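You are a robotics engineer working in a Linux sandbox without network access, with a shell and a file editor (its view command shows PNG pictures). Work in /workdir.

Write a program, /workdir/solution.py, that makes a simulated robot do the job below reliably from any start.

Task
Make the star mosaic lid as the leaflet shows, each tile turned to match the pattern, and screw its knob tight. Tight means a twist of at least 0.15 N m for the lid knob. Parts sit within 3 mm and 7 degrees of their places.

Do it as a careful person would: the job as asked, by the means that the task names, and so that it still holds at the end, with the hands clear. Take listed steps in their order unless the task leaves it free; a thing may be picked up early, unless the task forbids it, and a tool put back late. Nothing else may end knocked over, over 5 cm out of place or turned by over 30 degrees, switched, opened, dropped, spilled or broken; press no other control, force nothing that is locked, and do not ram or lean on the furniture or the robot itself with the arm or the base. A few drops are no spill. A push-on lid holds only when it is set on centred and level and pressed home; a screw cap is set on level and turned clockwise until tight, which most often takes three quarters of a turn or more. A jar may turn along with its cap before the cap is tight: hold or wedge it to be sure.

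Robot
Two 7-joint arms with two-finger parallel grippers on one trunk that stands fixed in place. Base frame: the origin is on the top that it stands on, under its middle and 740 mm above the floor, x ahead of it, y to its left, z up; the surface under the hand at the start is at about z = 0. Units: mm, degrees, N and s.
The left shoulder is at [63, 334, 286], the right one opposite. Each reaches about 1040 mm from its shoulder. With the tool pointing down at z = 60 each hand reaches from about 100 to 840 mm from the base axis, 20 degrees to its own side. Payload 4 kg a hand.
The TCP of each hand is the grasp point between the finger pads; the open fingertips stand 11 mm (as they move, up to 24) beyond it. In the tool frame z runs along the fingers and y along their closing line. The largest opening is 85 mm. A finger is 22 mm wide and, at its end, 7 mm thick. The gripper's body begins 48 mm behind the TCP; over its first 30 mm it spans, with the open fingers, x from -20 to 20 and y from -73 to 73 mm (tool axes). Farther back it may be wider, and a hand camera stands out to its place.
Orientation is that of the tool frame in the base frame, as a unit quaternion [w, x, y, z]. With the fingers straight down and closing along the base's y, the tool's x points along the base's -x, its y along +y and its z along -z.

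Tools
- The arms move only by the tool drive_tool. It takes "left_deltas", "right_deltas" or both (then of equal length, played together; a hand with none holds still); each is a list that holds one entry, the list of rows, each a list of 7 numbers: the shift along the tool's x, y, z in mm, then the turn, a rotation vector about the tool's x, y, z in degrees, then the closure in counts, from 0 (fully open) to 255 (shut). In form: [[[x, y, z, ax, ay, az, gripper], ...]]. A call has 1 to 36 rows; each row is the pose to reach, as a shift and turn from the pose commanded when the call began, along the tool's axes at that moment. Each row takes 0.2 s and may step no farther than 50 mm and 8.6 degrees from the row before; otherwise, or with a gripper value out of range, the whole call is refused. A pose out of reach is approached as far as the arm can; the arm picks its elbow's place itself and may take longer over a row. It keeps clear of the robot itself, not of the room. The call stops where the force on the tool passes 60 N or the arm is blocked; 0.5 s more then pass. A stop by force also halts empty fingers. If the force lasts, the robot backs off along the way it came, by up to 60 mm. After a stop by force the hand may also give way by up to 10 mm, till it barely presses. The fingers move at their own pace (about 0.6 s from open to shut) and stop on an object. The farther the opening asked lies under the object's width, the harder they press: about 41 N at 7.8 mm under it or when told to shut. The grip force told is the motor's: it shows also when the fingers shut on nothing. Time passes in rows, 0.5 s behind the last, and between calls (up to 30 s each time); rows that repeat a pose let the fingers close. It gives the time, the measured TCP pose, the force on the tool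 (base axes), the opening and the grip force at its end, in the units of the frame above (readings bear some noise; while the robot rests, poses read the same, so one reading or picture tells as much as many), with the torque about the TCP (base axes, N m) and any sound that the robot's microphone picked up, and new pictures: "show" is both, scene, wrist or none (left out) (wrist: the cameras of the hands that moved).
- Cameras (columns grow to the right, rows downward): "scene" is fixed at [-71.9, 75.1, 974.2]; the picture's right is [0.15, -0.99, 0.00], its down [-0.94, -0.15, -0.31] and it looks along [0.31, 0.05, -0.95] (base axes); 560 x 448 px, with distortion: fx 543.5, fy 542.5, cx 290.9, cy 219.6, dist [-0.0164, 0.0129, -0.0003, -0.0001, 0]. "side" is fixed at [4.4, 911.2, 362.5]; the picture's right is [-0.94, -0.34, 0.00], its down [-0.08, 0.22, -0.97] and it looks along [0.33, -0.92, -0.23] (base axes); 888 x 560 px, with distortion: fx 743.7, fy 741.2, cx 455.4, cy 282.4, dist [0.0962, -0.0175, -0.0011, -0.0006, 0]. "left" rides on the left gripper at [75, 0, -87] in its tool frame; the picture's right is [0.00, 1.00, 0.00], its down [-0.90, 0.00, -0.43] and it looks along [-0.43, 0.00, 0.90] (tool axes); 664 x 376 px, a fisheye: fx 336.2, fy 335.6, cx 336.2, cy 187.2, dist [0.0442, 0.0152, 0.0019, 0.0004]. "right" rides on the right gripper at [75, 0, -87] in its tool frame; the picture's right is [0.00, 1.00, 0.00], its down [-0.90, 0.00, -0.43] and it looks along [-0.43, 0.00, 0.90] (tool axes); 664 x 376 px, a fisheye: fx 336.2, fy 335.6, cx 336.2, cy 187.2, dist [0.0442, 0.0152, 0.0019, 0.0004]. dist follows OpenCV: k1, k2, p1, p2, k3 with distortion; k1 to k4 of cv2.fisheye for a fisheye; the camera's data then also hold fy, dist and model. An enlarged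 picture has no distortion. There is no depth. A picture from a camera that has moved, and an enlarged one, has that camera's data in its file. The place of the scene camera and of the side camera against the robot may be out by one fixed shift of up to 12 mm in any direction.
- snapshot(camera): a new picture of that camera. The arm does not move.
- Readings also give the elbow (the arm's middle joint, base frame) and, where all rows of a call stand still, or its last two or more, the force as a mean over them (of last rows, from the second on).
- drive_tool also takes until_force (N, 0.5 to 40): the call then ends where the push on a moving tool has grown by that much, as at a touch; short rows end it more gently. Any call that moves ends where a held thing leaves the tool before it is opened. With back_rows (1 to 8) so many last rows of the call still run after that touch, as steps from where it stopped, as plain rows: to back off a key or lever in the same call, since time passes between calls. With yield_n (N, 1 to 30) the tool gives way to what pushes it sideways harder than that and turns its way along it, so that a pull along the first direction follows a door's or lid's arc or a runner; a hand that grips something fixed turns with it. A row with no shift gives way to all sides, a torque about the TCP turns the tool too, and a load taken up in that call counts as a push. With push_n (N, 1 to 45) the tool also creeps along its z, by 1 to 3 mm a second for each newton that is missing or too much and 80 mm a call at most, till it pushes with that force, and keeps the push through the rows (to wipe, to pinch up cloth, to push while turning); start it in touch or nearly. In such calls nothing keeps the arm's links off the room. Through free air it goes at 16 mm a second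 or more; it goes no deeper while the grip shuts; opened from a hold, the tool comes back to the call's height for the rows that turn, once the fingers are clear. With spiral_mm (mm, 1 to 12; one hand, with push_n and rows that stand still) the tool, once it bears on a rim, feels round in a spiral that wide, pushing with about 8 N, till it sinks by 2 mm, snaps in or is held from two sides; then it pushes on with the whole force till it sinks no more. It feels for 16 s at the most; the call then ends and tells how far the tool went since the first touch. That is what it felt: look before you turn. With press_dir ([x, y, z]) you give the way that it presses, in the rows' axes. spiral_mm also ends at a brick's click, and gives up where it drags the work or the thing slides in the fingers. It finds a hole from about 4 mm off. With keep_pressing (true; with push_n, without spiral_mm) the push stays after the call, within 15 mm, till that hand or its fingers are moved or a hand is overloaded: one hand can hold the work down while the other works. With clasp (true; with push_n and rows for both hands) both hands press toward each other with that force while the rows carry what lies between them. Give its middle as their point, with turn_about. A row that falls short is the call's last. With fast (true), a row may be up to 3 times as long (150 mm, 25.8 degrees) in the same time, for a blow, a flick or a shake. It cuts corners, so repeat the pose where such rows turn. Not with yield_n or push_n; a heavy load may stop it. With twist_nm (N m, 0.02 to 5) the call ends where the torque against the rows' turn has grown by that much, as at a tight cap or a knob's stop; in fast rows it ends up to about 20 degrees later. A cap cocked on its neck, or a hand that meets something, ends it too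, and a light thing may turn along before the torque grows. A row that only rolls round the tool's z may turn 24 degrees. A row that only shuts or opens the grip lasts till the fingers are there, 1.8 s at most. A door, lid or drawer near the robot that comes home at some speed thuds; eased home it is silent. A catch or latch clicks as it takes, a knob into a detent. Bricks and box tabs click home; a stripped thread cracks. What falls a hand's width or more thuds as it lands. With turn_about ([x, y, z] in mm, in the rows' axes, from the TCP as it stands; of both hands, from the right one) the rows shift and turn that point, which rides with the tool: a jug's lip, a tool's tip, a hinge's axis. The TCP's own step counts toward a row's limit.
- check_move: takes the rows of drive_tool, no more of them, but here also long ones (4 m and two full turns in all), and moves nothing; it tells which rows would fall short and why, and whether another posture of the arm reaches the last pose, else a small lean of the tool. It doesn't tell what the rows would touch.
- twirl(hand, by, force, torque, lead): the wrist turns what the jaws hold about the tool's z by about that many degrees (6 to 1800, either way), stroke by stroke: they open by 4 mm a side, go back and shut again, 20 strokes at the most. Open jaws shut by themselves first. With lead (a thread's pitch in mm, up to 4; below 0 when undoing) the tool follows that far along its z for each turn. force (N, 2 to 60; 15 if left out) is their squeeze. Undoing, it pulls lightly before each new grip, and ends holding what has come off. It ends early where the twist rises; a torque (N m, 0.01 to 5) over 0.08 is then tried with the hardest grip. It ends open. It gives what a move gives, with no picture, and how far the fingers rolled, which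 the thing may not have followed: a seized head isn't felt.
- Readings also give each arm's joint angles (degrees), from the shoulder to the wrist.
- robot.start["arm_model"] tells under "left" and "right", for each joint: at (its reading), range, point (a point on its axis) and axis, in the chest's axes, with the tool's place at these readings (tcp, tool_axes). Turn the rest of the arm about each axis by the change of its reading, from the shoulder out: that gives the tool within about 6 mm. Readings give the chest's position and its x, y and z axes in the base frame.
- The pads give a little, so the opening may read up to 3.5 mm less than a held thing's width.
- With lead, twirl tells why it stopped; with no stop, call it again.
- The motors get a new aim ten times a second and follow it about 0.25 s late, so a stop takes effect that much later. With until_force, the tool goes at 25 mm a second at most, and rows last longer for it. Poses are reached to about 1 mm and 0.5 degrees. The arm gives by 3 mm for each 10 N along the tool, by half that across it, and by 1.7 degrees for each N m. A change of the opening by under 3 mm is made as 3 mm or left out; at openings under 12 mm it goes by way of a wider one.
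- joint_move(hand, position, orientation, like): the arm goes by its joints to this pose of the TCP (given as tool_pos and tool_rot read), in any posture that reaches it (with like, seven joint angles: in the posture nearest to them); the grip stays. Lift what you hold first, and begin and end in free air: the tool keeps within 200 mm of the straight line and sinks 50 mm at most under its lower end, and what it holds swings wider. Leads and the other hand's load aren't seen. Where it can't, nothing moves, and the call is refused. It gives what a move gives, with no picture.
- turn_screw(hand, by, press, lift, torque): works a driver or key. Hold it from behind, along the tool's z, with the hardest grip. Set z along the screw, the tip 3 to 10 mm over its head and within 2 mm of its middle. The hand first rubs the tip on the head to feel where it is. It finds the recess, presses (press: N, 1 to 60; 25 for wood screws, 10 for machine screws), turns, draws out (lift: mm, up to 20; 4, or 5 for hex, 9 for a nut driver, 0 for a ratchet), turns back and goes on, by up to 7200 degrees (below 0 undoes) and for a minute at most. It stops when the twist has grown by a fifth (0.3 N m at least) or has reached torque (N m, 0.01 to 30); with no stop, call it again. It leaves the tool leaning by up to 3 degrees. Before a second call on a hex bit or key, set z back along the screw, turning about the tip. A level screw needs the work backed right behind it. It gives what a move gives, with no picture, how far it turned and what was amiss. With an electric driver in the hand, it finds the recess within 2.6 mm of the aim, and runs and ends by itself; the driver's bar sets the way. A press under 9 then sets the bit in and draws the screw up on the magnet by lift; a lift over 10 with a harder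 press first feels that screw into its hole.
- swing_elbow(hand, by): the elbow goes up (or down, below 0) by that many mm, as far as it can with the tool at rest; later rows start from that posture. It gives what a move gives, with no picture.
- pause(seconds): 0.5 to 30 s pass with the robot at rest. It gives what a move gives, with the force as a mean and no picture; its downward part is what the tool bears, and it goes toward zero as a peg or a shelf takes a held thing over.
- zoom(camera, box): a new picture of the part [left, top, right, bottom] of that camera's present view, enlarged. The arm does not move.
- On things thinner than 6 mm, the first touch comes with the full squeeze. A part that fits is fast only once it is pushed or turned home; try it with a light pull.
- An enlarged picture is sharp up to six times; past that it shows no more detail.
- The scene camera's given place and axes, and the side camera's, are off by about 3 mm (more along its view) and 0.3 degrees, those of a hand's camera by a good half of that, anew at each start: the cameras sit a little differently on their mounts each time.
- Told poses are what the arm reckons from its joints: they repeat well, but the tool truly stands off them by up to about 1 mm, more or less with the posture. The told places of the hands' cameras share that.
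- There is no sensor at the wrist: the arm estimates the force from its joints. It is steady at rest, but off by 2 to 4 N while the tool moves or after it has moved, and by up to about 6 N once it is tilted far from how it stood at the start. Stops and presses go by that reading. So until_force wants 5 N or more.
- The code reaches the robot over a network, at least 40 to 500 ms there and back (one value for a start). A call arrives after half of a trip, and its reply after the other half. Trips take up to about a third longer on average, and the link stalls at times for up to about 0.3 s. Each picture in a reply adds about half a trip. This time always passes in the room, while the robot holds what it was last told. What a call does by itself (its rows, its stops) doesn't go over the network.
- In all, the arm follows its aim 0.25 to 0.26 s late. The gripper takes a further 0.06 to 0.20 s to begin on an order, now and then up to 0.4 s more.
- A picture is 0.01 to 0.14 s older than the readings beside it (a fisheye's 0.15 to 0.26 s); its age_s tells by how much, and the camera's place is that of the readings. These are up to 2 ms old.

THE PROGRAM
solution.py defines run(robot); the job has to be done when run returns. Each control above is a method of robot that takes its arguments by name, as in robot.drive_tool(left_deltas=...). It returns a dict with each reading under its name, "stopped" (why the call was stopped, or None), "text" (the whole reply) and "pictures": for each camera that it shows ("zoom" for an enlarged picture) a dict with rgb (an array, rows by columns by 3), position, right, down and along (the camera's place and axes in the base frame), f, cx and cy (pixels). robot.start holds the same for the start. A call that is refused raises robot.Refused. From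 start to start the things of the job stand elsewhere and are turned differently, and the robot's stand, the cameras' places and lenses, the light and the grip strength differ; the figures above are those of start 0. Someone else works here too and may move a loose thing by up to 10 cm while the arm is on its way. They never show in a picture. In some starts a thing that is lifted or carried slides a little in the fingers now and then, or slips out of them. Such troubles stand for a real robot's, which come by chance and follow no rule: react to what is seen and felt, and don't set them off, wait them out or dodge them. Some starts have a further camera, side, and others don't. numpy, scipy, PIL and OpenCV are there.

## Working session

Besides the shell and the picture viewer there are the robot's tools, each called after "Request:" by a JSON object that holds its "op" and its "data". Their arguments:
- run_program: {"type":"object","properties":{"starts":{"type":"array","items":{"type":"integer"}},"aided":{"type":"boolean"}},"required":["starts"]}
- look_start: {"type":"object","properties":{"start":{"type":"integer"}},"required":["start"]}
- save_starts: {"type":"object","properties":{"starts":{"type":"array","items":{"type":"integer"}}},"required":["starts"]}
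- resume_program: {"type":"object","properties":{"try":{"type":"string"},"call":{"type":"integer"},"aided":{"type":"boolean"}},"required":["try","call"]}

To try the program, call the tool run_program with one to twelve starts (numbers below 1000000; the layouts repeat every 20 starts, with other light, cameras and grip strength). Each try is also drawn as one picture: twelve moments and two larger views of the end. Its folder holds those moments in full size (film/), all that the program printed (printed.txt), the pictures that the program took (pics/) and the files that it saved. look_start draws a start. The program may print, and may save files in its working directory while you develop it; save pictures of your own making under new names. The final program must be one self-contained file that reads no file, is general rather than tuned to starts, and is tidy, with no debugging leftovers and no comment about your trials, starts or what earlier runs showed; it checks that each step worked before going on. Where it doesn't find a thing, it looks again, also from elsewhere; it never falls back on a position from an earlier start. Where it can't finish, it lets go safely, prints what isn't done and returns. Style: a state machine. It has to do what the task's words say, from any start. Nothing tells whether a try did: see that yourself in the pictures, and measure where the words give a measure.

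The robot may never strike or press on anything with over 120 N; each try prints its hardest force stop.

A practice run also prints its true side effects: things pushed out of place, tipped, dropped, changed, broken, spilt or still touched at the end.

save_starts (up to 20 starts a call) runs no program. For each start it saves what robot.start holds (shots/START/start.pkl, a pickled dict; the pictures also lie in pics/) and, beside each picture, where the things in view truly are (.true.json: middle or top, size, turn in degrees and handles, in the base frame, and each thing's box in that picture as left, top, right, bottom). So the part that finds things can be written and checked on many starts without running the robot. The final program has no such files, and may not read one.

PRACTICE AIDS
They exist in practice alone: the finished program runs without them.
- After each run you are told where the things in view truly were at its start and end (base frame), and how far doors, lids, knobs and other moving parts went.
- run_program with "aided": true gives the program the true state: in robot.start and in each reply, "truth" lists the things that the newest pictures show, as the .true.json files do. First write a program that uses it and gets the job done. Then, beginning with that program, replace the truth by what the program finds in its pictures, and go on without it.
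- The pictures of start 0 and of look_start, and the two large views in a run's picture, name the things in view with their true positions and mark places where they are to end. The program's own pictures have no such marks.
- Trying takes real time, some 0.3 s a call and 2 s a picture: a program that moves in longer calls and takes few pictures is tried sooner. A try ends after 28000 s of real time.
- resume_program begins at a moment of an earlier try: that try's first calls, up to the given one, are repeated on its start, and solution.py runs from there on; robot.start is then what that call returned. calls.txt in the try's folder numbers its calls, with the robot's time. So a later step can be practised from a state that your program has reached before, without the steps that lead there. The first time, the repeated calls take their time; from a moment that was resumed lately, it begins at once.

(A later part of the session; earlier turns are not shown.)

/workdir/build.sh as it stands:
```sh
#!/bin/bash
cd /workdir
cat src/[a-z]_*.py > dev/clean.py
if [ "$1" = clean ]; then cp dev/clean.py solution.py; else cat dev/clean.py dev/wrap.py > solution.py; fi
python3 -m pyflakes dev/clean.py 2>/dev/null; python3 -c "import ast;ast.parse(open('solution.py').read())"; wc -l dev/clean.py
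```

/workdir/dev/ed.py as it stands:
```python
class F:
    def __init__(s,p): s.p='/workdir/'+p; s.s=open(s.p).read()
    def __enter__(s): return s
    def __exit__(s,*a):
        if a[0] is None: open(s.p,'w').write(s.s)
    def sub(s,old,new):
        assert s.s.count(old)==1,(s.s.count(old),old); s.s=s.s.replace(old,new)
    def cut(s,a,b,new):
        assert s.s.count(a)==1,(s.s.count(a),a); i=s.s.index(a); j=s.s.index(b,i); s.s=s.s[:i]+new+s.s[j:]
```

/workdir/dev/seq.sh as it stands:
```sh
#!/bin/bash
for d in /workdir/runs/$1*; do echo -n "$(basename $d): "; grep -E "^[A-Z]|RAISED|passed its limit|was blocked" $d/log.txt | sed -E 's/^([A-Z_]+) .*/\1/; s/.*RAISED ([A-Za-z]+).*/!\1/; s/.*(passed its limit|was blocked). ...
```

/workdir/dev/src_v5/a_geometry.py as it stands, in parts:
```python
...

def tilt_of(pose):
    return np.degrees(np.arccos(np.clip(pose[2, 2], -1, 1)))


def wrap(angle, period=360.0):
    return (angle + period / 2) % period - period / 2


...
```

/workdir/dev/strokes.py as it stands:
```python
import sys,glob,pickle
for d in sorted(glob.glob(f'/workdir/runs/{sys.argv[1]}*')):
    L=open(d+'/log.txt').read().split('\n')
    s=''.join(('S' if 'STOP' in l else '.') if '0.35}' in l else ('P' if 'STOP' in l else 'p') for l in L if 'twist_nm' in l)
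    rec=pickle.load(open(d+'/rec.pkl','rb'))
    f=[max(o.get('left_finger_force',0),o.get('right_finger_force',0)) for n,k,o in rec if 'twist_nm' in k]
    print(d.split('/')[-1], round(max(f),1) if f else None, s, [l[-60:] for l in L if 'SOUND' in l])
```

Request:
{"op": "resume_program", "data": {"try": "024_start34", "call": 438}}

```text
start 34: the program ran to its end; ended at 1275 s after 194 calls; force stops 0; side effects: none; picture: runs/040_start34/film.png
truly, at the start (base frame, mm): frame bar middle [217.0, 230.0, 44.0], turned -90.0 degrees; frame bar middle [275.0, 230.0, 44.0], turned -90.0 degrees; frame bar middle [333.0, 230.0, 44.0], turned -90.0 degrees; frame bar middle [391.0, 230.0, 44.0], turned -90.0 degrees; centre tile middle [282.0, -168.0, 34.0], turned -90.0 degrees; point tile middle [212.0, -100.0, 34.0], turned 0.0 degrees; point tile middle [212.0, -236.0, 34.0], turned -90.0 degrees; point tile middle [282.0, -236.0, 34.0], turned -180.0 degrees; point tile middle [352.0, -168.0, 34.0], turned -90.0 degrees; corner tile middle [212.0, -168.0, 34.0], turned 90.0 degrees; corner tile middle [282.0, -100.0, 34.0], turned 0.0 degrees; corner tile middle [352.0, -100.0, 34.0], turned -90.0 degrees; corner tile middle [352.0, -236.0, 34.0], turned 0.0 degrees; wooden collar middle [407.0, 60.0, 32.0], turned -90.0 degrees; lid knob middle [407.0, -10.0, 36.0], turned -90.0 degrees; mosaic lid leaflet middle [587.0, 49.0, 133.0], turned -92.0 degrees
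truly, at the end (base frame, mm): frame bar middle [219.0, 17.0, 47.0], turned 91.0 degrees; frame bar middle [280.0, -27.0, 47.0], turned 1.0 degrees; frame bar middle [325.0, 33.0, 47.0], turned -89.0 degrees; frame bar middle [265.0, 78.0, 47.0], turned 1.0 degrees; centre tile middle [271.0, 26.0, 46.0], turned -90.0 degrees; point tile middle [273.0, -4.0, 46.0], turned -180.0 degrees; point tile middle [241.0, 25.0, 46.0], turned 91.0 degrees; point tile middle [271.0, 56.0, 46.0], turned 1.0 degrees; point tile middle [302.0, 26.0, 46.0], turned -90.0 degrees; corner tile middle [241.0, 55.0, 46.0], turned 91.0 degrees; corner tile middle [302.0, 56.0, 46.0], turned 1.0 degrees; corner tile middle [243.0, -5.0, 46.0], turned -180.0 degrees; corner tile middle [303.0, -4.0, 46.0], turned -90.0 degrees; wooden collar middle [272.0, 25.0, 58.0], turned -91.0 degrees; lid knob middle [272.0, 25.0, 72.0], turned -106.0 degrees; white tray middle [177.0, -785.0, 15.0], turned -90.0 degrees
calls 632 real 683 {}
```

```bash
cd /workdir && W=900 dev/seq.sh 040; grep -c leant runs/040*/log.txt; ./build.sh; cp -r src dev/src_v6; awk 'length>120' dev/clean.py | wc -l
```

```text
040_start34: RESCUE HAND_OVER ...SEEK GRASP BRING INSERT SCREW TIGHTEN CHECK FINISH 

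0
1633 dev/clean.py
0
```

Request:
{"op": "run_program", "data": {"starts": [200,201,202,203,204,205,206,207,208,209,210,211]}}

```text
start 200: the program ran to its end; ended at 1035 s after 545 calls; force stops 0; side effects: none; picture: runs/041_start200/film.png
truly, at the start (base frame, mm): frame bar middle [217.0, 330.0, 44.0], turned -90.0 degrees; frame bar middle [275.0, 330.0, 44.0], turned -90.0 degrees; frame bar middle [333.0, 330.0, 44.0], turned -90.0 degrees; frame bar middle [391.0, 330.0, 44.0], turned -90.0 degrees; centre tile middle [282.0, -68.0, 34.0], turned -90.0 degrees; point tile middle [212.0, 0.0, 34.0], turned 0.0 degrees; point tile middle [212.0, -136.0, 34.0], turned -90.0 degrees; point tile middle [282.0, -136.0, 34.0], turned -180.0 degrees; point tile middle [352.0, -68.0, 34.0], turned -90.0 degrees; corner tile middle [212.0, -68.0, 34.0], turned 90.0 degrees; corner tile middle [282.0, 0.0, 34.0], turned 0.0 degrees; corner tile middle [352.0, 0.0, 34.0], turned -90.0 degrees; corner tile middle [352.0, -136.0, 34.0], turned 0.0 degrees; wooden collar middle [407.0, 160.0, 32.0], turned -90.0 degrees; lid knob middle [407.0, 90.0, 36.0], turned -90.0 degrees; mosaic lid leaflet middle [583.0, 216.0, 133.0], turned -89.0 degrees
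truly, at the end (base frame, mm): frame bar middle [220.0, 118.0, 47.0], turned -89.0 degrees; frame bar middle [265.0, 178.0, 47.0], turned 1.0 degrees; frame bar middle [280.0, 73.0, 47.0], turned 1.0 degrees; frame bar middle [325.0, 133.0, 47.0], turned -89.0 degrees; centre tile middle [272.0, 125.0, 46.0], turned -90.0 degrees; point tile middle [273.0, 95.0, 46.0], turned -180.0 degrees; point tile middle [242.0, 124.0, 46.0], turned 90.0 degrees; point tile middle [272.0, 155.0, 46.0], turned 1.0 degrees; point tile middle [303.0, 126.0, 46.0], turned -89.0 degrees; corner tile middle [243.0, 94.0, 46.0], turned -179.0 degrees; corner tile middle [302.0, 156.0, 46.0], turned 1.0 degrees; corner tile middle [242.0, 155.0, 46.0], turned 91.0 degrees; corner tile middle [303.0, 96.0, 46.0], turned -89.0 degrees; wooden collar middle [272.0, 125.0, 58.0], turned -91.0 degrees; lid knob middle [272.0, 125.0, 72.0], turned -104.0 degrees; white tray middle [177.0, -685.0, 15.0], turned -90.0 degrees
calls 545 real 1066 {}

start 201: the program ran to its end; ended at 1112 s after 533 calls; force stops 0; side effects: none; picture: runs/041_start201/film.png
truly, at the start (base frame, mm): frame bar middle [217.0, 230.0, 44.0], turned -90.0 degrees; frame bar middle [275.0, 230.0, 44.0], turned -90.0 degrees; frame bar middle [333.0, 230.0, 44.0], turned -90.0 degrees; frame bar middle [391.0, 230.0, 44.0], turned -90.0 degrees; centre tile middle [282.0, -168.0, 34.0], turned -90.0 degrees; point tile middle [212.0, -100.0, 34.0], turned 0.0 degrees; point tile middle [212.0, -236.0, 34.0], turned -90.0 degrees; point tile middle [282.0, -236.0, 34.0], turned -180.0 degrees; point tile middle [352.0, -168.0, 34.0], turned -90.0 degrees; corner tile middle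 [212.0, -168.0, 34.0], turned 90.0 degrees; corner tile middle [282.0, -100.0, 34.0], turned 0.0 degrees; corner tile middle [352.0, -100.0, 34.0], turned -90.0 degrees; corner tile middle [352.0, -236.0, 34.0], turned 0.0 degrees; wooden collar middle [407.0, 60.0, 32.0], turned -90.0 degrees; lid knob middle [407.0, -10.0, 36.0], turned -90.0 degrees; lid blank middle [272.0, 25.0, 50.0], turned -90.0 degrees
truly, at the end (base frame, mm): frame bar middle [220.0, 17.0, 47.0], turned -89.0 degrees; frame bar middle [265.0, 78.0, 47.0], turned 1.0 degrees; frame bar middle [280.0, -27.0, 47.0], turned -179.0 degrees; frame bar middle [325.0, 33.0, 47.0], turned -89.0 degrees; centre tile middle [272.0, 25.0, 46.0], turned -90.0 degrees; point tile middle [273.0, -5.0, 46.0], turned -180.0 degrees; point tile middle [242.0, 25.0, 46.0], turned 90.0 degrees; point tile middle [272.0, 56.0, 46.0], turned 0.0 degrees; point tile middle [303.0, 26.0, 46.0], turned -90.0 degrees; corner tile middle [242.0, 55.0, 46.0], turned 90.0 degrees; corner tile middle [302.0, 56.0, 46.0], turned 0.0 degrees; corner tile middle [242.0, -5.0, 46.0], turned -180.0 degrees; corner tile middle [303.0, -4.0, 46.0], turned -90.0 degrees; wooden collar middle [272.0, 26.0, 58.0], turned -91.0 degrees; lid knob middle [272.0, 25.0, 72.0], turned -106.0 degrees; white tray middle [177.0, -785.0, 15.0], turned -90.0 degrees
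calls 533 real 1115 {}

start 202: the program ran to its end; ended at 1211 s after 592 calls; force stops 0; side effects: none; picture: runs/041_start202/film.png
truly, at the start (base frame, mm): frame bar middle [217.0, 180.0, 44.0], turned -90.0 degrees; frame bar middle [275.0, 180.0, 44.0], turned -90.0 degrees; frame bar middle [333.0, 180.0, 44.0], turned -90.0 degrees; frame bar middle [391.0, 180.0, 44.0], turned -90.0 degrees; centre tile middle [282.0, -218.0, 34.0], turned -90.0 degrees; point tile middle [212.0, -150.0, 34.0], turned 0.0 degrees; point tile middle [212.0, -286.0, 34.0], turned -90.0 degrees; point tile middle [282.0, -286.0, 34.0], turned 180.0 degrees; point tile middle [352.0, -218.0, 34.0], turned -90.0 degrees; corner tile middle [212.0, -218.0, 34.0], turned 90.0 degrees; corner tile middle [282.0, -150.0, 34.0], turned 0.0 degrees; corner tile middle [352.0, -150.0, 34.0], turned -90.0 degrees; corner tile middle [352.0, -286.0, 34.0], turned 0.0 degrees; wooden collar middle [407.0, 10.0, 32.0], turned -90.0 degrees; lid knob middle [407.0, -60.0, 36.0], turned -90.0 degrees; mosaic lid leaflet middle [594.0, -12.0, 133.0], turned -88.0 degrees
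truly, at the end (base frame, mm): frame bar middle [220.0, -32.0, 47.0], turned -90.0 degrees; frame bar middle [265.0, 28.0, 47.0], turned -180.0 degrees; frame bar middle [280.0, -78.0, 47.0], turned 1.0 degrees; frame bar middle [325.0, -18.0, 47.0], turned -89.0 degrees; centre tile middle [273.0, -26.0, 46.0], turned -90.0 degrees; point tile middle [243.0, -25.0, 46.0], turned 90.0 degrees; point tile middle [273.0, -56.0, 46.0], turned -179.0 degrees; point tile middle [273.0, 5.0, 46.0], turned 1.0 degrees; point tile middle [303.0, -25.0, 46.0], turned -89.0 degrees; corner tile middle [303.0, -56.0, 46.0], turned -89.0 degrees; corner tile middle [303.0, 5.0, 46.0], turned 1.0 degrees; corner tile middle [243.0, -56.0, 46.0], turned -179.0 degrees; corner tile middle [243.0, 5.0, 46.0], turned 91.0 degrees; wooden collar middle [273.0, -26.0, 58.0], turned -91.0 degrees; lid knob middle [272.0, -25.0, 72.0], turned -101.0 degrees
calls 592 real 1279 {}

start 203: the program ran to its end; ended at 1118 s after 555 calls; force stops 0; side effects: none; picture: runs/041_start203/film.png
truly, at the start (base frame, mm): frame bar middle [217.0, 230.0, 44.0], turned -90.0 degrees; frame bar middle [275.0, 230.0, 44.0], turned -90.0 degrees; frame bar middle [333.0, 230.0, 44.0], turned -90.0 degrees; frame bar middle [391.0, 230.0, 44.0], turned -90.0 degrees; centre tile middle [282.0, -168.0, 34.0], turned -90.0 degrees; point tile middle [212.0, -100.0, 34.0], turned 0.0 degrees; point tile middle [212.0, -236.0, 34.0], turned -90.0 degrees; point tile middle [282.0, -236.0, 34.0], turned 180.0 degrees; point tile middle [352.0, -168.0, 34.0], turned -90.0 degrees; corner tile middle [212.0, -168.0, 34.0], turned 90.0 degrees; corner tile middle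 [282.0, -100.0, 34.0], turned 0.0 degrees; corner tile middle [352.0, -100.0, 34.0], turned -90.0 degrees; corner tile middle [352.0, -236.0, 34.0], turned 0.0 degrees; wooden collar middle [407.0, 60.0, 32.0], turned -90.0 degrees; lid knob middle [407.0, -10.0, 36.0], turned -90.0 degrees; mosaic lid leaflet middle [592.0, 4.0, 133.0], turned -90.0 degrees
truly, at the end (base frame, mm): frame bar middle [220.0, 18.0, 47.0], turned -89.0 degrees; frame bar middle [280.0, -28.0, 47.0], turned 1.0 degrees; frame bar middle [265.0, 78.0, 47.0], turned -180.0 degrees; frame bar middle [325.0, 33.0, 47.0], turned -89.0 degrees; centre tile middle [272.0, 25.0, 46.0], turned -90.0 degrees; point tile middle [273.0, -5.0, 46.0], turned -179.0 degrees; point tile middle [242.0, 25.0, 46.0], turned 90.0 degrees; point tile middle [272.0, 55.0, 46.0], turned 0.0 degrees; point tile middle [302.0, 26.0, 46.0], turned -89.0 degrees; corner tile middle [243.0, -6.0, 46.0], turned -179.0 degrees; corner tile middle [302.0, 56.0, 46.0], turned 0.0 degrees; corner tile middle [303.0, -4.0, 46.0], turned -89.0 degrees; corner tile middle [242.0, 55.0, 46.0], turned 90.0 degrees; wooden collar middle [272.0, 26.0, 58.0], turned -90.0 degrees; lid knob middle [272.0, 25.0, 72.0], turned -109.0 degrees; white tray middle [177.0, -785.0, 15.0], turned -90.0 degrees
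calls 555 real 1031 {}

start 204: the program ran to its end; ended at 1094 s after 570 calls; force stops 0; side effects: none; picture: runs/041_start204/film.png
truly, at the start (base frame, mm): frame bar middle [267.0, 230.0, 44.0], turned -90.0 degrees; frame bar middle [325.0, 230.0, 44.0], turned -90.0 degrees; frame bar middle [383.0, 230.0, 44.0], turned -90.0 degrees; frame bar middle [441.0, 230.0, 44.0], turned -90.0 degrees; centre tile middle [332.0, -168.0, 34.0], turned -90.0 degrees; point tile middle [262.0, -100.0, 34.0], turned 0.0 degrees; point tile middle [262.0, -236.0, 34.0], turned -90.0 degrees; point tile middle [332.0, -236.0, 34.0], turned -180.0 degrees; point tile middle [402.0, -168.0, 34.0], turned -90.0 degrees; corner tile middle [262.0, -168.0, 34.0], turned 90.0 degrees; corner tile middle [332.0, -100.0, 34.0], turned 0.0 degrees; corner tile middle [402.0, -100.0, 34.0], turned -90.0 degrees; corner tile middle [402.0, -236.0, 34.0], turned 0.0 degrees; wooden collar middle [457.0, 60.0, 32.0], turned -90.0 degrees; lid knob middle [457.0, -10.0, 36.0], turned -90.0 degrees; lid blank middle [322.0, 25.0, 50.0], turned -90.0 degrees
truly, at the end (base frame, mm): frame bar middle [270.0, 18.0, 47.0], turned -89.0 degrees; frame bar middle [330.0, -28.0, 47.0], turned -179.0 degrees; frame bar middle [315.0, 78.0, 47.0], turned -180.0 degrees; frame bar middle [375.0, 33.0, 47.0], turned -89.0 degrees; centre tile middle [322.0, 25.0, 46.0], turned -90.0 degrees; point tile middle [292.0, 25.0, 46.0], turned 90.0 degrees; point tile middle [322.0, -6.0, 46.0], turned -179.0 degrees; point tile middle [321.0, 55.0, 46.0], turned 0.0 degrees; point tile middle [352.0, 25.0, 46.0], turned -90.0 degrees; corner tile middle [292.0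, -5.0, 46.0], turned -180.0 degrees; corner tile middle [352.0, 56.0, 46.0], turned 0.0 degrees; corner tile middle [353.0, -5.0, 46.0], turned -89.0 degrees; corner tile middle [291.0, 55.0, 46.0], turned 91.0 degrees; wooden collar middle [322.0, 25.0, 58.0], turned -91.0 degrees; lid knob middle [322.0, 25.0, 72.0], turned -101.0 degrees; white tray middle [227.0, -785.0, 15.0], turned -90.0 degrees
calls 570 real 1161 {}

start 205: the program ran to its end; ended at 1083 s after 566 calls; force stops 0; side effects: none; picture: runs/041_start205/film.png
truly, at the start (base frame, mm): frame bar middle [267.0, 230.0, 44.0], turned -90.0 degrees; frame bar middle [325.0, 230.0, 44.0], turned -90.0 degrees; frame bar middle [383.0, 230.0, 44.0], turned -90.0 degrees; frame bar middle [441.0, 230.0, 44.0], turned -90.0 degrees; centre tile middle [332.0, -168.0, 34.0], turned -90.0 degrees; point tile middle [262.0, -100.0, 34.0], turned 0.0 degrees; point tile middle [262.0, -236.0, 34.0], turned -90.0 degrees; point tile middle [332.0, -236.0, 34.0], turned -180.0 degrees; point tile middle [402.0, -168.0, 34.0], turned -90.0 degrees; corner tile middle [262.0, -168.0, 34.0], turned 90.0 degrees; corner tile middle [332.0, -100.0, 34.0], turned 0.0 degrees; corner tile middle [402.0, -100.0, 34.0], turned -90.0 degrees; corner tile middle [402.0, -236.0, 34.0], turned 0.0 degrees; wooden collar middle [457.0, 60.0, 32.0], turned -90.0 degrees; lid knob middle [457.0, -10.0, 36.0], turned -90.0 degrees; mosaic lid leaflet middle [646.0, 27.0, 133.0], turned -90.0 degrees
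truly, at the end (base frame, mm): frame bar middle [270.0, 18.0, 47.0], turned -89.0 degrees; frame bar middle [315.0, 78.0, 47.0], turned 1.0 degrees; frame bar middle [330.0, -28.0, 47.0], turned 1.0 degrees; frame bar middle [375.0, 33.0, 47.0], turned -89.0 degrees; centre tile middle [323.0, 25.0, 46.0], turned -90.0 degrees; point tile middle [323.0, 55.0, 46.0], turned 1.0 degrees; point tile middle [292.0, 25.0, 46.0], turned 91.0 degrees; point tile middle [323.0, -5.0, 46.0], turned -179.0 degrees; point tile middle [353.0, 25.0, 46.0], turned -89.0 degrees; corner tile middle [353.0, -5.0, 46.0], turned -89.0 degrees; corner tile middle [353.0, 55.0, 46.0], turned 1.0 degrees; corner tile middle [293.0, -5.0, 46.0], turned -179.0 degrees; corner tile middle [293.0, 55.0, 46.0], turned 91.0 degrees; wooden collar middle [322.0, 25.0, 58.0], turned -91.0 degrees; lid knob middle [322.0, 25.0, 72.0], turned -110.0 degrees; white tray middle [227.0, -785.0, 15.0], turned -90.0 degrees
calls 566 real 1060 {}

start 206: the program ran to its end; ended at 1039 s after 512 calls; force stops 0; side effects: none; picture: runs/041_start206/film.png
truly, at the start (base frame, mm): frame bar middle [217.0, 230.0, 44.0], turned -90.0 degrees; frame bar middle [275.0, 230.0, 44.0], turned -90.0 degrees; frame bar middle [333.0, 230.0, 44.0], turned -90.0 degrees; frame bar middle [391.0, 230.0, 44.0], turned -90.0 degrees; centre tile middle [282.0, -168.0, 34.0], turned -90.0 degrees; point tile middle [212.0, -100.0, 34.0], turned 0.0 degrees; point tile middle [212.0, -236.0, 34.0], turned -90.0 degrees; point tile middle [282.0, -236.0, 34.0], turned 180.0 degrees; point tile middle [352.0, -168.0, 34.0], turned -90.0 degrees; corner tile middle [212.0, -168.0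, 34.0], turned 90.0 degrees; corner tile middle [282.0, -100.0, 34.0], turned 0.0 degrees; corner tile middle [352.0, -100.0, 34.0], turned -90.0 degrees; corner tile middle [352.0, -236.0, 34.0], turned 0.0 degrees; wooden collar middle [407.0, 60.0, 32.0], turned -90.0 degrees; lid knob middle [407.0, -10.0, 36.0], turned -90.0 degrees; mosaic lid leaflet middle [598.0, -5.0, 133.0], turned -90.0 degrees
truly, at the end (base frame, mm): frame bar middle [220.0, 17.0, 47.0], turned -89.0 degrees; frame bar middle [265.0, 78.0, 47.0], turned 1.0 degrees; frame bar middle [325.0, 33.0, 47.0], turned -89.0 degrees; frame bar middle [280.0, -28.0, 47.0], turned 1.0 degrees; centre tile middle [272.0, 25.0, 46.0], turned -90.0 degrees; point tile middle [302.0, 25.0, 46.0], turned -90.0 degrees; point tile middle [242.0, 25.0, 46.0], turned 90.0 degrees; point tile middle [272.0, -6.0, 46.0], turned -179.0 degrees; point tile middle [272.0, 55.0, 46.0], turned 0.0 degrees; corner tile middle [242.0, -6.0, 46.0], turned -179.0 degrees; corner tile middle [302.0, 55.0, 46.0], turned 0.0 degrees; corner tile middle [303.0, -5.0, 46.0], turned -90.0 degrees; corner tile middle [242.0, 55.0, 46.0], turned 91.0 degrees; wooden collar middle [272.0, 25.0, 58.0], turned -90.0 degrees; lid knob middle [272.0, 25.0, 72.0], turned -111.0 degrees; white tray middle [177.0, -785.0, 15.0], turned -90.0 degrees
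calls 512 real 974 {}

start 207: the program ran to its end; ended at 1116 s after 574 calls; force stops 0; side effects: none; picture: runs/041_start207/film.png
truly, at the start (base frame, mm): frame bar middle [217.0, 230.0, 44.0], turned -90.0 degrees; frame bar middle [275.0, 230.0, 44.0], turned -90.0 degrees; frame bar middle [333.0, 230.0, 44.0], turned -90.0 degrees; frame bar middle [391.0, 230.0, 44.0], turned -90.0 degrees; centre tile middle [282.0, -168.0, 34.0], turned -90.0 degrees; point tile middle [212.0, -100.0, 34.0], turned 0.0 degrees; point tile middle [212.0, -236.0, 34.0], turned -90.0 degrees; point tile middle [282.0, -236.0, 34.0], turned -180.0 degrees; point tile middle [352.0, -168.0, 34.0], turned -90.0 degrees; corner tile middle [212.0, -168.0, 34.0], turned 90.0 degrees; corner tile middle [282.0, -100.0, 34.0], turned 0.0 degrees; corner tile middle [352.0, -100.0, 34.0], turned -90.0 degrees; corner tile middle [352.0, -236.0, 34.0], turned 0.0 degrees; wooden collar middle [407.0, 60.0, 32.0], turned -90.0 degrees; lid knob middle [407.0, -10.0, 36.0], turned -90.0 degrees; lid blank middle [272.0, 25.0, 50.0], turned -90.0 degrees
truly, at the end (base frame, mm): frame bar middle [219.0, 18.0, 47.0], turned 90.0 degrees; frame bar middle [324.0, 33.0, 47.0], turned -90.0 degrees; frame bar middle [279.0, -27.0, 47.0], turned -180.0 degrees; frame bar middle [265.0, 78.0, 47.0], turned -180.0 degrees; centre tile middle [272.0, 26.0, 46.0], turned -90.0 degrees; point tile middle [241.0, 26.0, 46.0], turned 90.0 degrees; point tile middle [271.0, 56.0, 46.0], turned 0.0 degrees; point tile middle [271.0, -4.0, 46.0], turned 180.0 degrees; point tile middle [302.0, 26.0, 46.0], turned -90.0 degrees; corner tile middle [241.0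, -4.0, 46.0], turned -180.0 degrees; corner tile middle [301.0, -4.0, 46.0], turned -90.0 degrees; corner tile middle [301.0, 56.0, 46.0], turned 0.0 degrees; corner tile middle [241.0, 56.0, 46.0], turned 90.0 degrees; wooden collar middle [272.0, 26.0, 58.0], turned -91.0 degrees; lid knob middle [272.0, 25.0, 72.0], turned -108.0 degrees; white tray middle [177.0, -785.0, 15.0], turned -90.0 degrees
calls 574 real 1139 {}

start 208: the program ran to its end; ended at 1245 s after 554 calls; force stops 0; side effects: none; picture: runs/041_start208/film.png
truly, at the start (base frame, mm): frame bar middle [217.0, 230.0, 44.0], turned -90.0 degrees; frame bar middle [275.0, 230.0, 44.0], turned -90.0 degrees; frame bar middle [333.0, 230.0, 44.0], turned -90.0 degrees; frame bar middle [391.0, 230.0, 44.0], turned -90.0 degrees; centre tile middle [282.0, -168.0, 34.0], turned -90.0 degrees; point tile middle [212.0, -100.0, 34.0], turned 0.0 degrees; point tile middle [212.0, -236.0, 34.0], turned -90.0 degrees; point tile middle [282.0, -236.0, 34.0], turned 180.0 degrees; point tile middle [352.0, -168.0, 34.0], turned -90.0 degrees; corner tile middle [212.0, -168.0, 34.0], turned 90.0 degrees; corner tile middle [282.0, -100.0, 34.0], turned 0.0 degrees; corner tile middle [352.0, -100.0, 34.0], turned -90.0 degrees; corner tile middle [352.0, -236.0, 34.0], turned 0.0 degrees; wooden collar middle [407.0, 60.0, 32.0], turned -90.0 degrees; lid knob middle [407.0, -10.0, 36.0], turned -90.0 degrees; mosaic lid leaflet middle [591.0, 14.0, 133.0], turned -92.0 degrees
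truly, at the end (base frame, mm): frame bar middle [219.0, 17.0, 47.0], turned 91.0 degrees; frame bar middle [280.0, -27.0, 47.0], turned -179.0 degrees; frame bar middle [264.0, 78.0, 47.0], turned -179.0 degrees; frame bar middle [324.0, 33.0, 47.0], turned -89.0 degrees; centre tile middle [272.0, 25.0, 46.0], turned -89.0 degrees; point tile middle [302.0, 26.0, 46.0], turned -89.0 degrees; point tile middle [241.0, 24.0, 46.0], turned 91.0 degrees; point tile middle [271.0, 55.0, 46.0], turned 1.0 degrees; point tile middle [273.0, -5.0, 46.0], turned -179.0 degrees; corner tile middle [303.0, -4.0, 46.0], turned -89.0 degrees; corner tile middle [301.0, 56.0, 46.0], turned 1.0 degrees; corner tile middle [241.0, 54.0, 46.0], turned 91.0 degrees; corner tile middle [242.0, -6.0, 46.0], turned -179.0 degrees; wooden collar middle [272.0, 26.0, 58.0], turned -90.0 degrees; lid knob middle [272.0, 25.0, 72.0], turned -99.0 degrees; white tray middle [177.0, -785.0, 15.0], turned -90.0 degrees
calls 554 real 1189 {}

start 209: the program ran to its end; ended at 1165 s after 524 calls; force stops 0; side effects: none; picture: runs/041_start209/film.png
truly, at the start (base frame, mm): frame bar middle [217.0, 180.0, 44.0], turned -90.0 degrees; frame bar middle [275.0, 180.0, 44.0], turned -90.0 degrees; frame bar middle [333.0, 180.0, 44.0], turned -90.0 degrees; frame bar middle [391.0, 180.0, 44.0], turned -90.0 degrees; centre tile middle [282.0, -218.0, 34.0], turned -90.0 degrees; point tile middle [212.0, -150.0, 34.0], turned 0.0 degrees; point tile middle [212.0, -286.0, 34.0], turned -90.0 degrees; point tile middle [282.0, -286.0, 34.0], turned -180.0 degrees; point tile middle [352.0, -218.0, 34.0], turned -90.0 degrees; corner tile middle [212.0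, -218.0, 34.0], turned 90.0 degrees; corner tile middle [282.0, -150.0, 34.0], turned 0.0 degrees; corner tile middle [352.0, -150.0, 34.0], turned -90.0 degrees; corner tile middle [352.0, -286.0, 34.0], turned 0.0 degrees; wooden collar middle [407.0, 10.0, 32.0], turned -90.0 degrees; lid knob middle [407.0, -60.0, 36.0], turned -90.0 degrees; mosaic lid leaflet middle [585.0, -39.0, 133.0], turned -91.0 degrees
truly, at the end (base frame, mm): frame bar middle [220.0, -33.0, 47.0], turned -89.0 degrees; frame bar middle [265.0, 28.0, 47.0], turned 1.0 degrees; frame bar middle [325.0, -17.0, 47.0], turned -89.0 degrees; frame bar middle [280.0, -77.0, 47.0], turned -179.0 degrees; centre tile middle [272.0, -25.0, 46.0], turned -90.0 degrees; point tile middle [242.0, -25.0, 46.0], turned 90.0 degrees; point tile middle [272.0, 5.0, 46.0], turned 0.0 degrees; point tile middle [273.0, -55.0, 46.0], turned -180.0 degrees; point tile middle [302.0, -25.0, 46.0], turned -90.0 degrees; corner tile middle [243.0, -55.0, 46.0], turned -180.0 degrees; corner tile middle [302.0, 5.0, 46.0], turned 0.0 degrees; corner tile middle [303.0, -55.0, 46.0], turned -90.0 degrees; corner tile middle [242.0, 5.0, 46.0], turned 90.0 degrees; wooden collar middle [272.0, -25.0, 58.0], turned -89.0 degrees; lid knob middle [272.0, -25.0, 72.0], turned -105.0 degrees
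calls 524 real 1163 {}

start 210: the program ran to its end; ended at 1206 s after 509 calls; force stops 0; side effects: none; picture: runs/041_start210/film.png
truly, at the start (base frame, mm): frame bar middle [217.0, 280.0, 44.0], turned -90.0 degrees; frame bar middle [275.0, 280.0, 44.0], turned -90.0 degrees; frame bar middle [333.0, 280.0, 44.0], turned -90.0 degrees; frame bar middle [391.0, 280.0, 44.0], turned -90.0 degrees; centre tile middle [282.0, -118.0, 34.0], turned -90.0 degrees; point tile middle [212.0, -50.0, 34.0], turned 0.0 degrees; point tile middle [212.0, -186.0, 34.0], turned -90.0 degrees; point tile middle [282.0, -186.0, 34.0], turned -180.0 degrees; point tile middle [352.0, -118.0, 34.0], turned -90.0 degrees; corner tile middle [212.0, -118.0, 34.0], turned 90.0 degrees; corner tile middle [282.0, -50.0, 34.0], turned 0.0 degrees; corner tile middle [352.0, -50.0, 34.0], turned -90.0 degrees; corner tile middle [352.0, -186.0, 34.0], turned 0.0 degrees; wooden collar middle [407.0, 110.0, 32.0], turned -90.0 degrees; lid knob middle [407.0, 40.0, 36.0], turned -90.0 degrees; mosaic lid leaflet middle [600.0, 132.0, 133.0], turned -90.0 degrees
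truly, at the end (base frame, mm): frame bar middle [220.0, 67.0, 47.0], turned -89.0 degrees; frame bar middle [264.0, 128.0, 47.0], turned 1.0 degrees; frame bar middle [280.0, 23.0, 47.0], turned 1.0 degrees; frame bar middle [325.0, 83.0, 47.0], turned -89.0 degrees; centre tile middle [272.0, 75.0, 46.0], turned -89.0 degrees; point tile middle [273.0, 45.0, 46.0], turned -179.0 degrees; point tile middle [242.0, 75.0, 46.0], turned 91.0 degrees; point tile middle [272.0, 105.0, 46.0], turned 1.0 degrees; point tile middle [303.0, 76.0, 46.0], turned -89.0 degrees; corner tile middle [303.0, 46.0, 46.0], turned -89.0 degrees; corner tile middle [302.0, 106.0, 46.0], turned 1.0 degrees; corner tile middle [243.0, 44.0, 46.0], turned -179.0 degrees; corner tile middle [242.0, 105.0, 46.0], turned 91.0 degrees; wooden collar middle [273.0, 75.0, 58.0], turned -91.0 degrees; lid knob middle [272.0, 75.0, 72.0], turned -110.0 degrees; white tray middle [177.0, -735.0, 15.0], turned -90.0 degrees
calls 509 real 1083 {}

start 211: the program ran to its end; ended at 1238 s after 565 calls; force stops 0; side effects: none; picture: runs/041_start211/film.png
truly, at the start (base frame, mm): frame bar middle [217.0, 230.0, 44.0], turned -90.0 degrees; frame bar middle [275.0, 230.0, 44.0], turned -90.0 degrees; frame bar middle [333.0, 230.0, 44.0], turned -90.0 degrees; frame bar middle [391.0, 230.0, 44.0], turned -90.0 degrees; centre tile middle [282.0, -168.0, 34.0], turned -90.0 degrees; point tile middle [212.0, -100.0, 34.0], turned 0.0 degrees; point tile middle [212.0, -236.0, 34.0], turned -90.0 degrees; point tile middle [282.0, -236.0, 34.0], turned -180.0 degrees; point tile middle [352.0, -168.0, 34.0], turned -90.0 degrees; corner tile middle [212.0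, -168.0, 34.0], turned 90.0 degrees; corner tile middle [282.0, -100.0, 34.0], turned 0.0 degrees; corner tile middle [352.0, -100.0, 34.0], turned -90.0 degrees; corner tile middle [352.0, -236.0, 34.0], turned 0.0 degrees; wooden collar middle [407.0, 60.0, 32.0], turned -90.0 degrees; lid knob middle [407.0, -10.0, 36.0], turned -90.0 degrees; mosaic lid leaflet middle [592.0, 49.0, 133.0], turned -93.0 degrees
truly, at the end (base frame, mm): frame bar middle [220.0, 18.0, 47.0], turned -90.0 degrees; frame bar middle [279.0, -27.0, 47.0], turned 0.0 degrees; frame bar middle [325.0, 32.0, 47.0], turned -90.0 degrees; frame bar middle [265.0, 78.0, 47.0], turned 0.0 degrees; centre tile middle [272.0, 25.0, 46.0], turned -90.0 degrees; point tile middle [242.0, 26.0, 46.0], turned 90.0 degrees; point tile middle [272.0, -5.0, 46.0], turned -180.0 degrees; point tile middle [272.0, 56.0, 46.0], turned 0.0 degrees; point tile middle [302.0, 25.0, 46.0], turned -90.0 degrees; corner tile middle [242.0, -4.0, 46.0], turned -180.0 degrees; corner tile middle [302.0, 56.0, 46.0], turned 0.0 degrees; corner tile middle [242.0, 56.0, 46.0], turned 90.0 degrees; corner tile middle [302.0, -5.0, 46.0], turned -90.0 degrees; wooden collar middle [272.0, 26.0, 58.0], turned -90.0 degrees; lid knob middle [272.0, 25.0, 72.0], turned -102.0 degrees; white tray middle [177.0, -785.0, 15.0], turned -90.0 degrees
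calls 565 real 1164 {}
```

```bash
cd /workdir; W=900 dev/seq.sh 041 | grep -v '^$'; grep -l leant runs/041*/log.txt; grep -h SOUND runs/041*/log.txt | cut -c1-200 | head; python3 dev/strokes.py 041; cat runs/041*/printed.txt | grep -v '^calls'; grep -h KEYS runs/041*/log.txt | sort | uniq -c | cut -c1-200 | head
```

```text
041_start200: ..............SEEK GRASP BRING INSERT SCREW TIGHTEN CHECK FINISH 
041_start201: ..............SEEK GRASP BRING INSERT SCREW TIGHTEN CHECK FINISH 
041_start202: ..............SEEK GRASP BRING INSERT SCREW TIGHTEN CHECK FINISH 
041_start203: ......SEEK GRASP SURVEY ........SEEK GRASP BRING INSERT SCREW TIGHTEN CHECK FINISH 
041_start204: ..............SEEK GRASP BRING INSERT SCREW TIGHTEN CHECK FINISH 
041_start205: .....SEEK GRASP SURVEY .........SEEK GRASP BRING INSERT SCREW TIGHTEN CHECK FINISH 
041_start206: ...SEEK GRASP BRING INSERT !Slipped RECOVER CHECK ..........SEEK GRASP BRING INSERT SCREW TIGHTEN CHECK FINISH 
041_start207: ..............SEEK GRASP BRING INSERT SCREW TIGHTEN CHECK FINISH 
041_start208: ..............SEEK GRASP BRING INSERT SCREW TIGHTEN CHECK FINISH 
041_start209: ..............SEEK GRASP BRING INSERT SCREW TIGHTEN CHECK FINISH 
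041_start210: ..............SEEK GRASP BRING INSERT SCREW TIGHTEN CHECK FINISH 
041_start211: .. !slip LOCATE ............SEEK GRASP BRING INSERT SCREW TIGHTEN CHECK FINISH 
041_start200 30.0 SSSS..SS..SSSSP []
041_start201 35.5 SSSSSSSS...SSP []
041_start202 21.7 .S...S..SSS.S.SS.S..SpP []
041_start203 42.4 SSSSS.SSSSSP []
041_start204 20.2 ...SS.S....SSS...S.S..SSP []
041_start205 39.1 S.SS.SSSS.SSSP []
041_start206 41.0 SSSSSSSSS.SP []
041_start207 36.5 S.S.SSSS....SS..S.SP []
041_start208 27.2 SSSS.SS.SSSSP []
041_start209 36.4 SS.SSSSSS.SSP []
041_start210 45.2 SSSSSSSSS.SP []
041_start211 38.2 SSSSSSSSSSP []
      1   KEYS {'fingers rolled': 143.0, 'strokes': 3}
      2   KEYS {'fingers rolled': 149.0, 'strokes': 3}
      2   KEYS {'fingers rolled': 150.0, 'strokes': 3}
      1   KEYS {'fingers rolled': 151.0, 'strokes': 3}
      1   KEYS {'fingers rolled': 157.0, 'strokes': 3}
     14   KEYS {'fingers rolled': 640.0, 'strokes': 5}
      1   KEYS {'strokes': 3, 'fingers rolled': 142.0}
      1   KEYS {'strokes': 3, 'fingers rolled': 150.0}
      1   KEYS {'strokes': 3, 'fingers rolled': 151.0}
      1   KEYS {'strokes': 3, 'fingers rolled': 157.0}
```

```bash
cd /workdir && python3 - <<'E'
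import glob,re,numpy as np
nom=[(10,-193),(-60,-125),(-60,-261),(10,-261),(80,-193),(-60,-193),(10,-125),(80,-125),(80,-261),(135,35),(135,-35),(-55,205),(3,205),(61,205),(119,205)]
for d in sorted(glob.glob('runs/0*/log.txt')):
    L=open(d).read().split('\n')
    if not L or not L[0].startswith('FIND_BLANK'): continue
    state='';slipped=False;out=[]
    for l in L:
        if l and not l.startswith(' '):
            state=l.split()[0]
            if state in('RECOVER','LOCATE'): slipped=True
            if state=='SEEK' and l!=globals().get('last'): slipped=False; last=l
        m=re.match(r'  fit (.*) n=9 lid:\[(.*?)\].*e=(\S+) c=(\S+)',l)
        if m and state=='SEEK' and not slipped and float(m[3])>.55 and float(m[4])>.75:
            p=np.array(m[2].split(),float)
            if min(np.hypot(p[0]-a,p[1]-b) for a,b in nom)>6: out.append((m[1],p[[0,1,2,5]].round().astype(int).tolist()))
    if out: print(d.split('/')[1],out[-1],len(out))
E
grep -n "^GRASP" -A9 runs/041_start203/log.txt | grep -B10 SURVEY | cut -c1-190; grep -n "^GRASP" -A9 runs/041_start205/log.txt | grep -B10 SURVEY | cut -c1-190
```

```text
008_start3 ('point tile', [-3, -220, -12, 0]) 1
014_start15 ('point tile', [150, -195, -12, 0]) 1
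014_start17 ('point tile', [144, -193, -12, -7]) 1
016_start1 ('point tile', [-71, -153, -12, 90]) 2
016_start9 ('corner tile', [-2, -119, -12, 91]) 1
018_start12 ('corner tile', [-8, -198, -12, 88]) 1
018_start7 ('point tile', [-1, -186, -12, -91]) 1
019_start22 ('corner tile', [134, -275, -12, -2]) 1
019_start23 ('corner tile', [-3, -156, -12, -90]) 2
019_start33 ('point tile', [-30, -121, -12, 90]) 2
019_start35 ('point tile', [147, -207, -12, 4]) 1
019_start36 ('corner tile', [3, -124, -12, 2]) 1
019_start39 ('point tile', [170, -195, -12, -2]) 1
024_start27 ('point tile', [-33, -271, -12, 1]) 1
024_start32 ('point tile', [0, -273, -12, 0]) 1
024_start37 ('collar', [123, 100, -13, 0]) 1
024_start38 ('centre tile', [-12, -173, -12, 0]) 2
032_start63 ('point tile', [14, -277, -12, -1]) 1
032_start64 ('point tile', [132, -203, -12, 5]) 1
032_start77 ('corner tile', [6, -229, -11, 0]) 1
032_start79 ('point tile', [-5, -217, -12, -6]) 1
034_start72 ('point tile', [-71, -153, -12, 90]) 1
034_start74 ('centre tile', [38, -185, -12, -2]) 1
041_start203 ('point tile', [16, -246, -12, 2]) 1
041_start205 ('point tile', [51, -182, -12, -87]) 1
282-  #217 t=406.2 r n=11 d=[28.8, -45.5, -0.2, 0.2, -0.0, 89.9, 255.0]  -> p=[270.6, -8.8, 109.9] F=[-0.6, 0.1, 1.7] w=30.0 j=[67, 26, 14, 115, -9, 40, -138]
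283-  #219 zoom right
284-  fit point tile n=63 lid:[ -1.1  -34.76  40.7   -0.01  -0.38 -90.2 ] vs guess:[ 0.49  0.11  0.59 -0.01 -0.16 -0.14] e=0.75 c=0.94
--
313:GRASP near point tile
314-  #237 t=455.2 l n=1 d=[1.8, -0.3, 19.4, 0.3, 0.2, -0.2, 117.0]  -> p=[213.2, -236.0, 93.9] F=[0.1, 1.0, 0.2] w=46.3 j=[74, 49, -2, 72, 2, 59, -77]
315-  #238 t=458.5 l n=13 d=[-0.6, 0.1, 36.4, 0.0, -0.0, 0.0, 117.0] {'until_force': 9.0} -> p=[212.8, -236.4, 58.0] F=[2.0, 0.8, -0.4] w=46.3 j=[74, 51, -2, 74, 2, 55, -77]
316-  #239 t=459.9 l n=2 d=[0.0, 0.0, 0.0, 0.0, 0.0, 0.0, 255.0]  -> p=[212.8, -236.4, 57.9] F=[2.0, 0.8, -0.4] w=0.0 j=[74, 51, -2, 74, 2, 55, -77]
317-  #240 t=461.3 l n=2 d=[0.0, 0.0, 0.0, 0.0, 0.0, 0.0, 117.0]  -> p=[212.8, -236.4, 57.9] F=[2.0, 0.8, -0.4] w=46.3 j=[74, 51, -2, 74, 2, 55, -77]
318-  #241 t=462.8 l n=4 d=[0.4, 0.0, -56.0, 0.0, 0.0, 0.0, 117.0]  -> p=[212.5, -235.9, 114.5] F=[1.2, -1.3, -0.9] w=46.3 j=[74, 47, -2, 71, 2, 62, -77]
319-SURVEY near point tile
247-  lid moved [ 0.14 -0.09  0.    0.    0.   -0.23] e=0.73
--
272:GRASP right point tile
273-  #208 t=360.5 r n=1 d=[0.5, 0.4, 19.4, -0.2, 0.3, 2.9, 117.0]  -> p=[331.7, -236.4, 94.8] F=[-0.2, 0.4, 2.4] w=46.0 j=[-6, 23, -31, 132, 24, 30, 46]
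274-  #209 t=363.7 r n=13 d=[0.2, 0.0, 37.5, 0.0, -0.0, 0.0, 117.0] {'until_force': 9.0} -> p=[331.7, -235.6, 56.6] F=[1.7, 0.7, 1.4] w=46.0 j=[1, 28, -23, 134, 31, 22, 40]
275-  #210 t=364.8 r n=2 d=[-0.4, 0.1, -0.5, 0.2, -0.2, 0.0, 117.0]  -> p=[332.1, -236.7, 57.7] F=[0.6, -0.3, 0.5] w=46.0 j=[0, 29, -24, 134, 30, 23, 41]
276-  #211 t=365.8 r n=2 d=[0.5, -0.2, 0.3, -0.1, -0.0, 0.0, 117.0]  -> p=[331.6, -235.7, 57.9] F=[-0.1, -0.3, 1.3] w=46.0 j=[0, 29, -24, 134, 30, 23, 40]
277-  #212 t=367.2 r n=2 d=[0.0, 0.0, 0.0, 0.0, 0.0, 0.0, 255.0]  -> p=[331.6, -235.7, 57.8] F=[-0.1, -0.5, 1.3] w=0.0 j=[0, 29, -24, 134, 30, 23, 40]
278-  #213 t=368.6 r n=2 d=[0.0, 0.0, 0.0, 0.0, 0.0, 0.0, 117.0]  -> p=[331.6, -235.7, 57.8] F=[-0.1, -0.3, 1.3] w=45.6 j=[0, 29, -24, 134, 30, 23, 40]
279-  #214 t=370.2 r n=4 d=[0.0, -0.3, -55.9, -0.0, -0.0, 0.0, 117.0]  -> p=[331.6, -235.6, 113.8] F=[1.7, 1.8, -0.7] w=45.6 j=[-8, 20, -34, 130, 20, 34, 49]
280-SURVEY right point tile
```

```bash
cd /workdir && python3 - <<'E'
import ast,re,collections
src=open('dev/clean.py').read(); t=ast.parse(src)
words=collections.Counter(re.findall(r'[A-Za-z_]\w*',src))
for n in ast.walk(t):
    if isinstance(n,(ast.FunctionDef,ast.ClassDef)) and words[n.name]<2: print('unused def',n.name)
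    if isinstance(n,ast.Name) and isinstance(n.ctx,ast.Store) and words[n.id]<2: print('unused name',n.id,n.lineno)
    if isinstance(n,ast.Attribute) and isinstance(n.ctx,ast.Store) and words[n.attr]<2: print('unused attr',n.attr)
E
grep -n -i -E "#.*(start [0-9]|run [0-9]|trial|debug|todo|earlier)" dev/clean.py; grep -n "open(\|print(" dev/clean.py
```

```text
unused def tilt_of
unused def __post_init__
1068:                print(f"Backing off: {trouble}")
1071:                print(f"Giving up: {reason}")
1629:            print("Not done:", ", ".join(slot.name for slot in self.todo))
```

```bash
cd /workdir && grep -n tilt_of dev/wrap.py; PYTHONPATH=dev python3 - <<'E'
from ed import F
with F('src/a_geometry.py') as f:
    f.cut('def tilt_of(pose):','def wrap(','')
E
./build.sh
```

```text
1629 dev/clean.py
```

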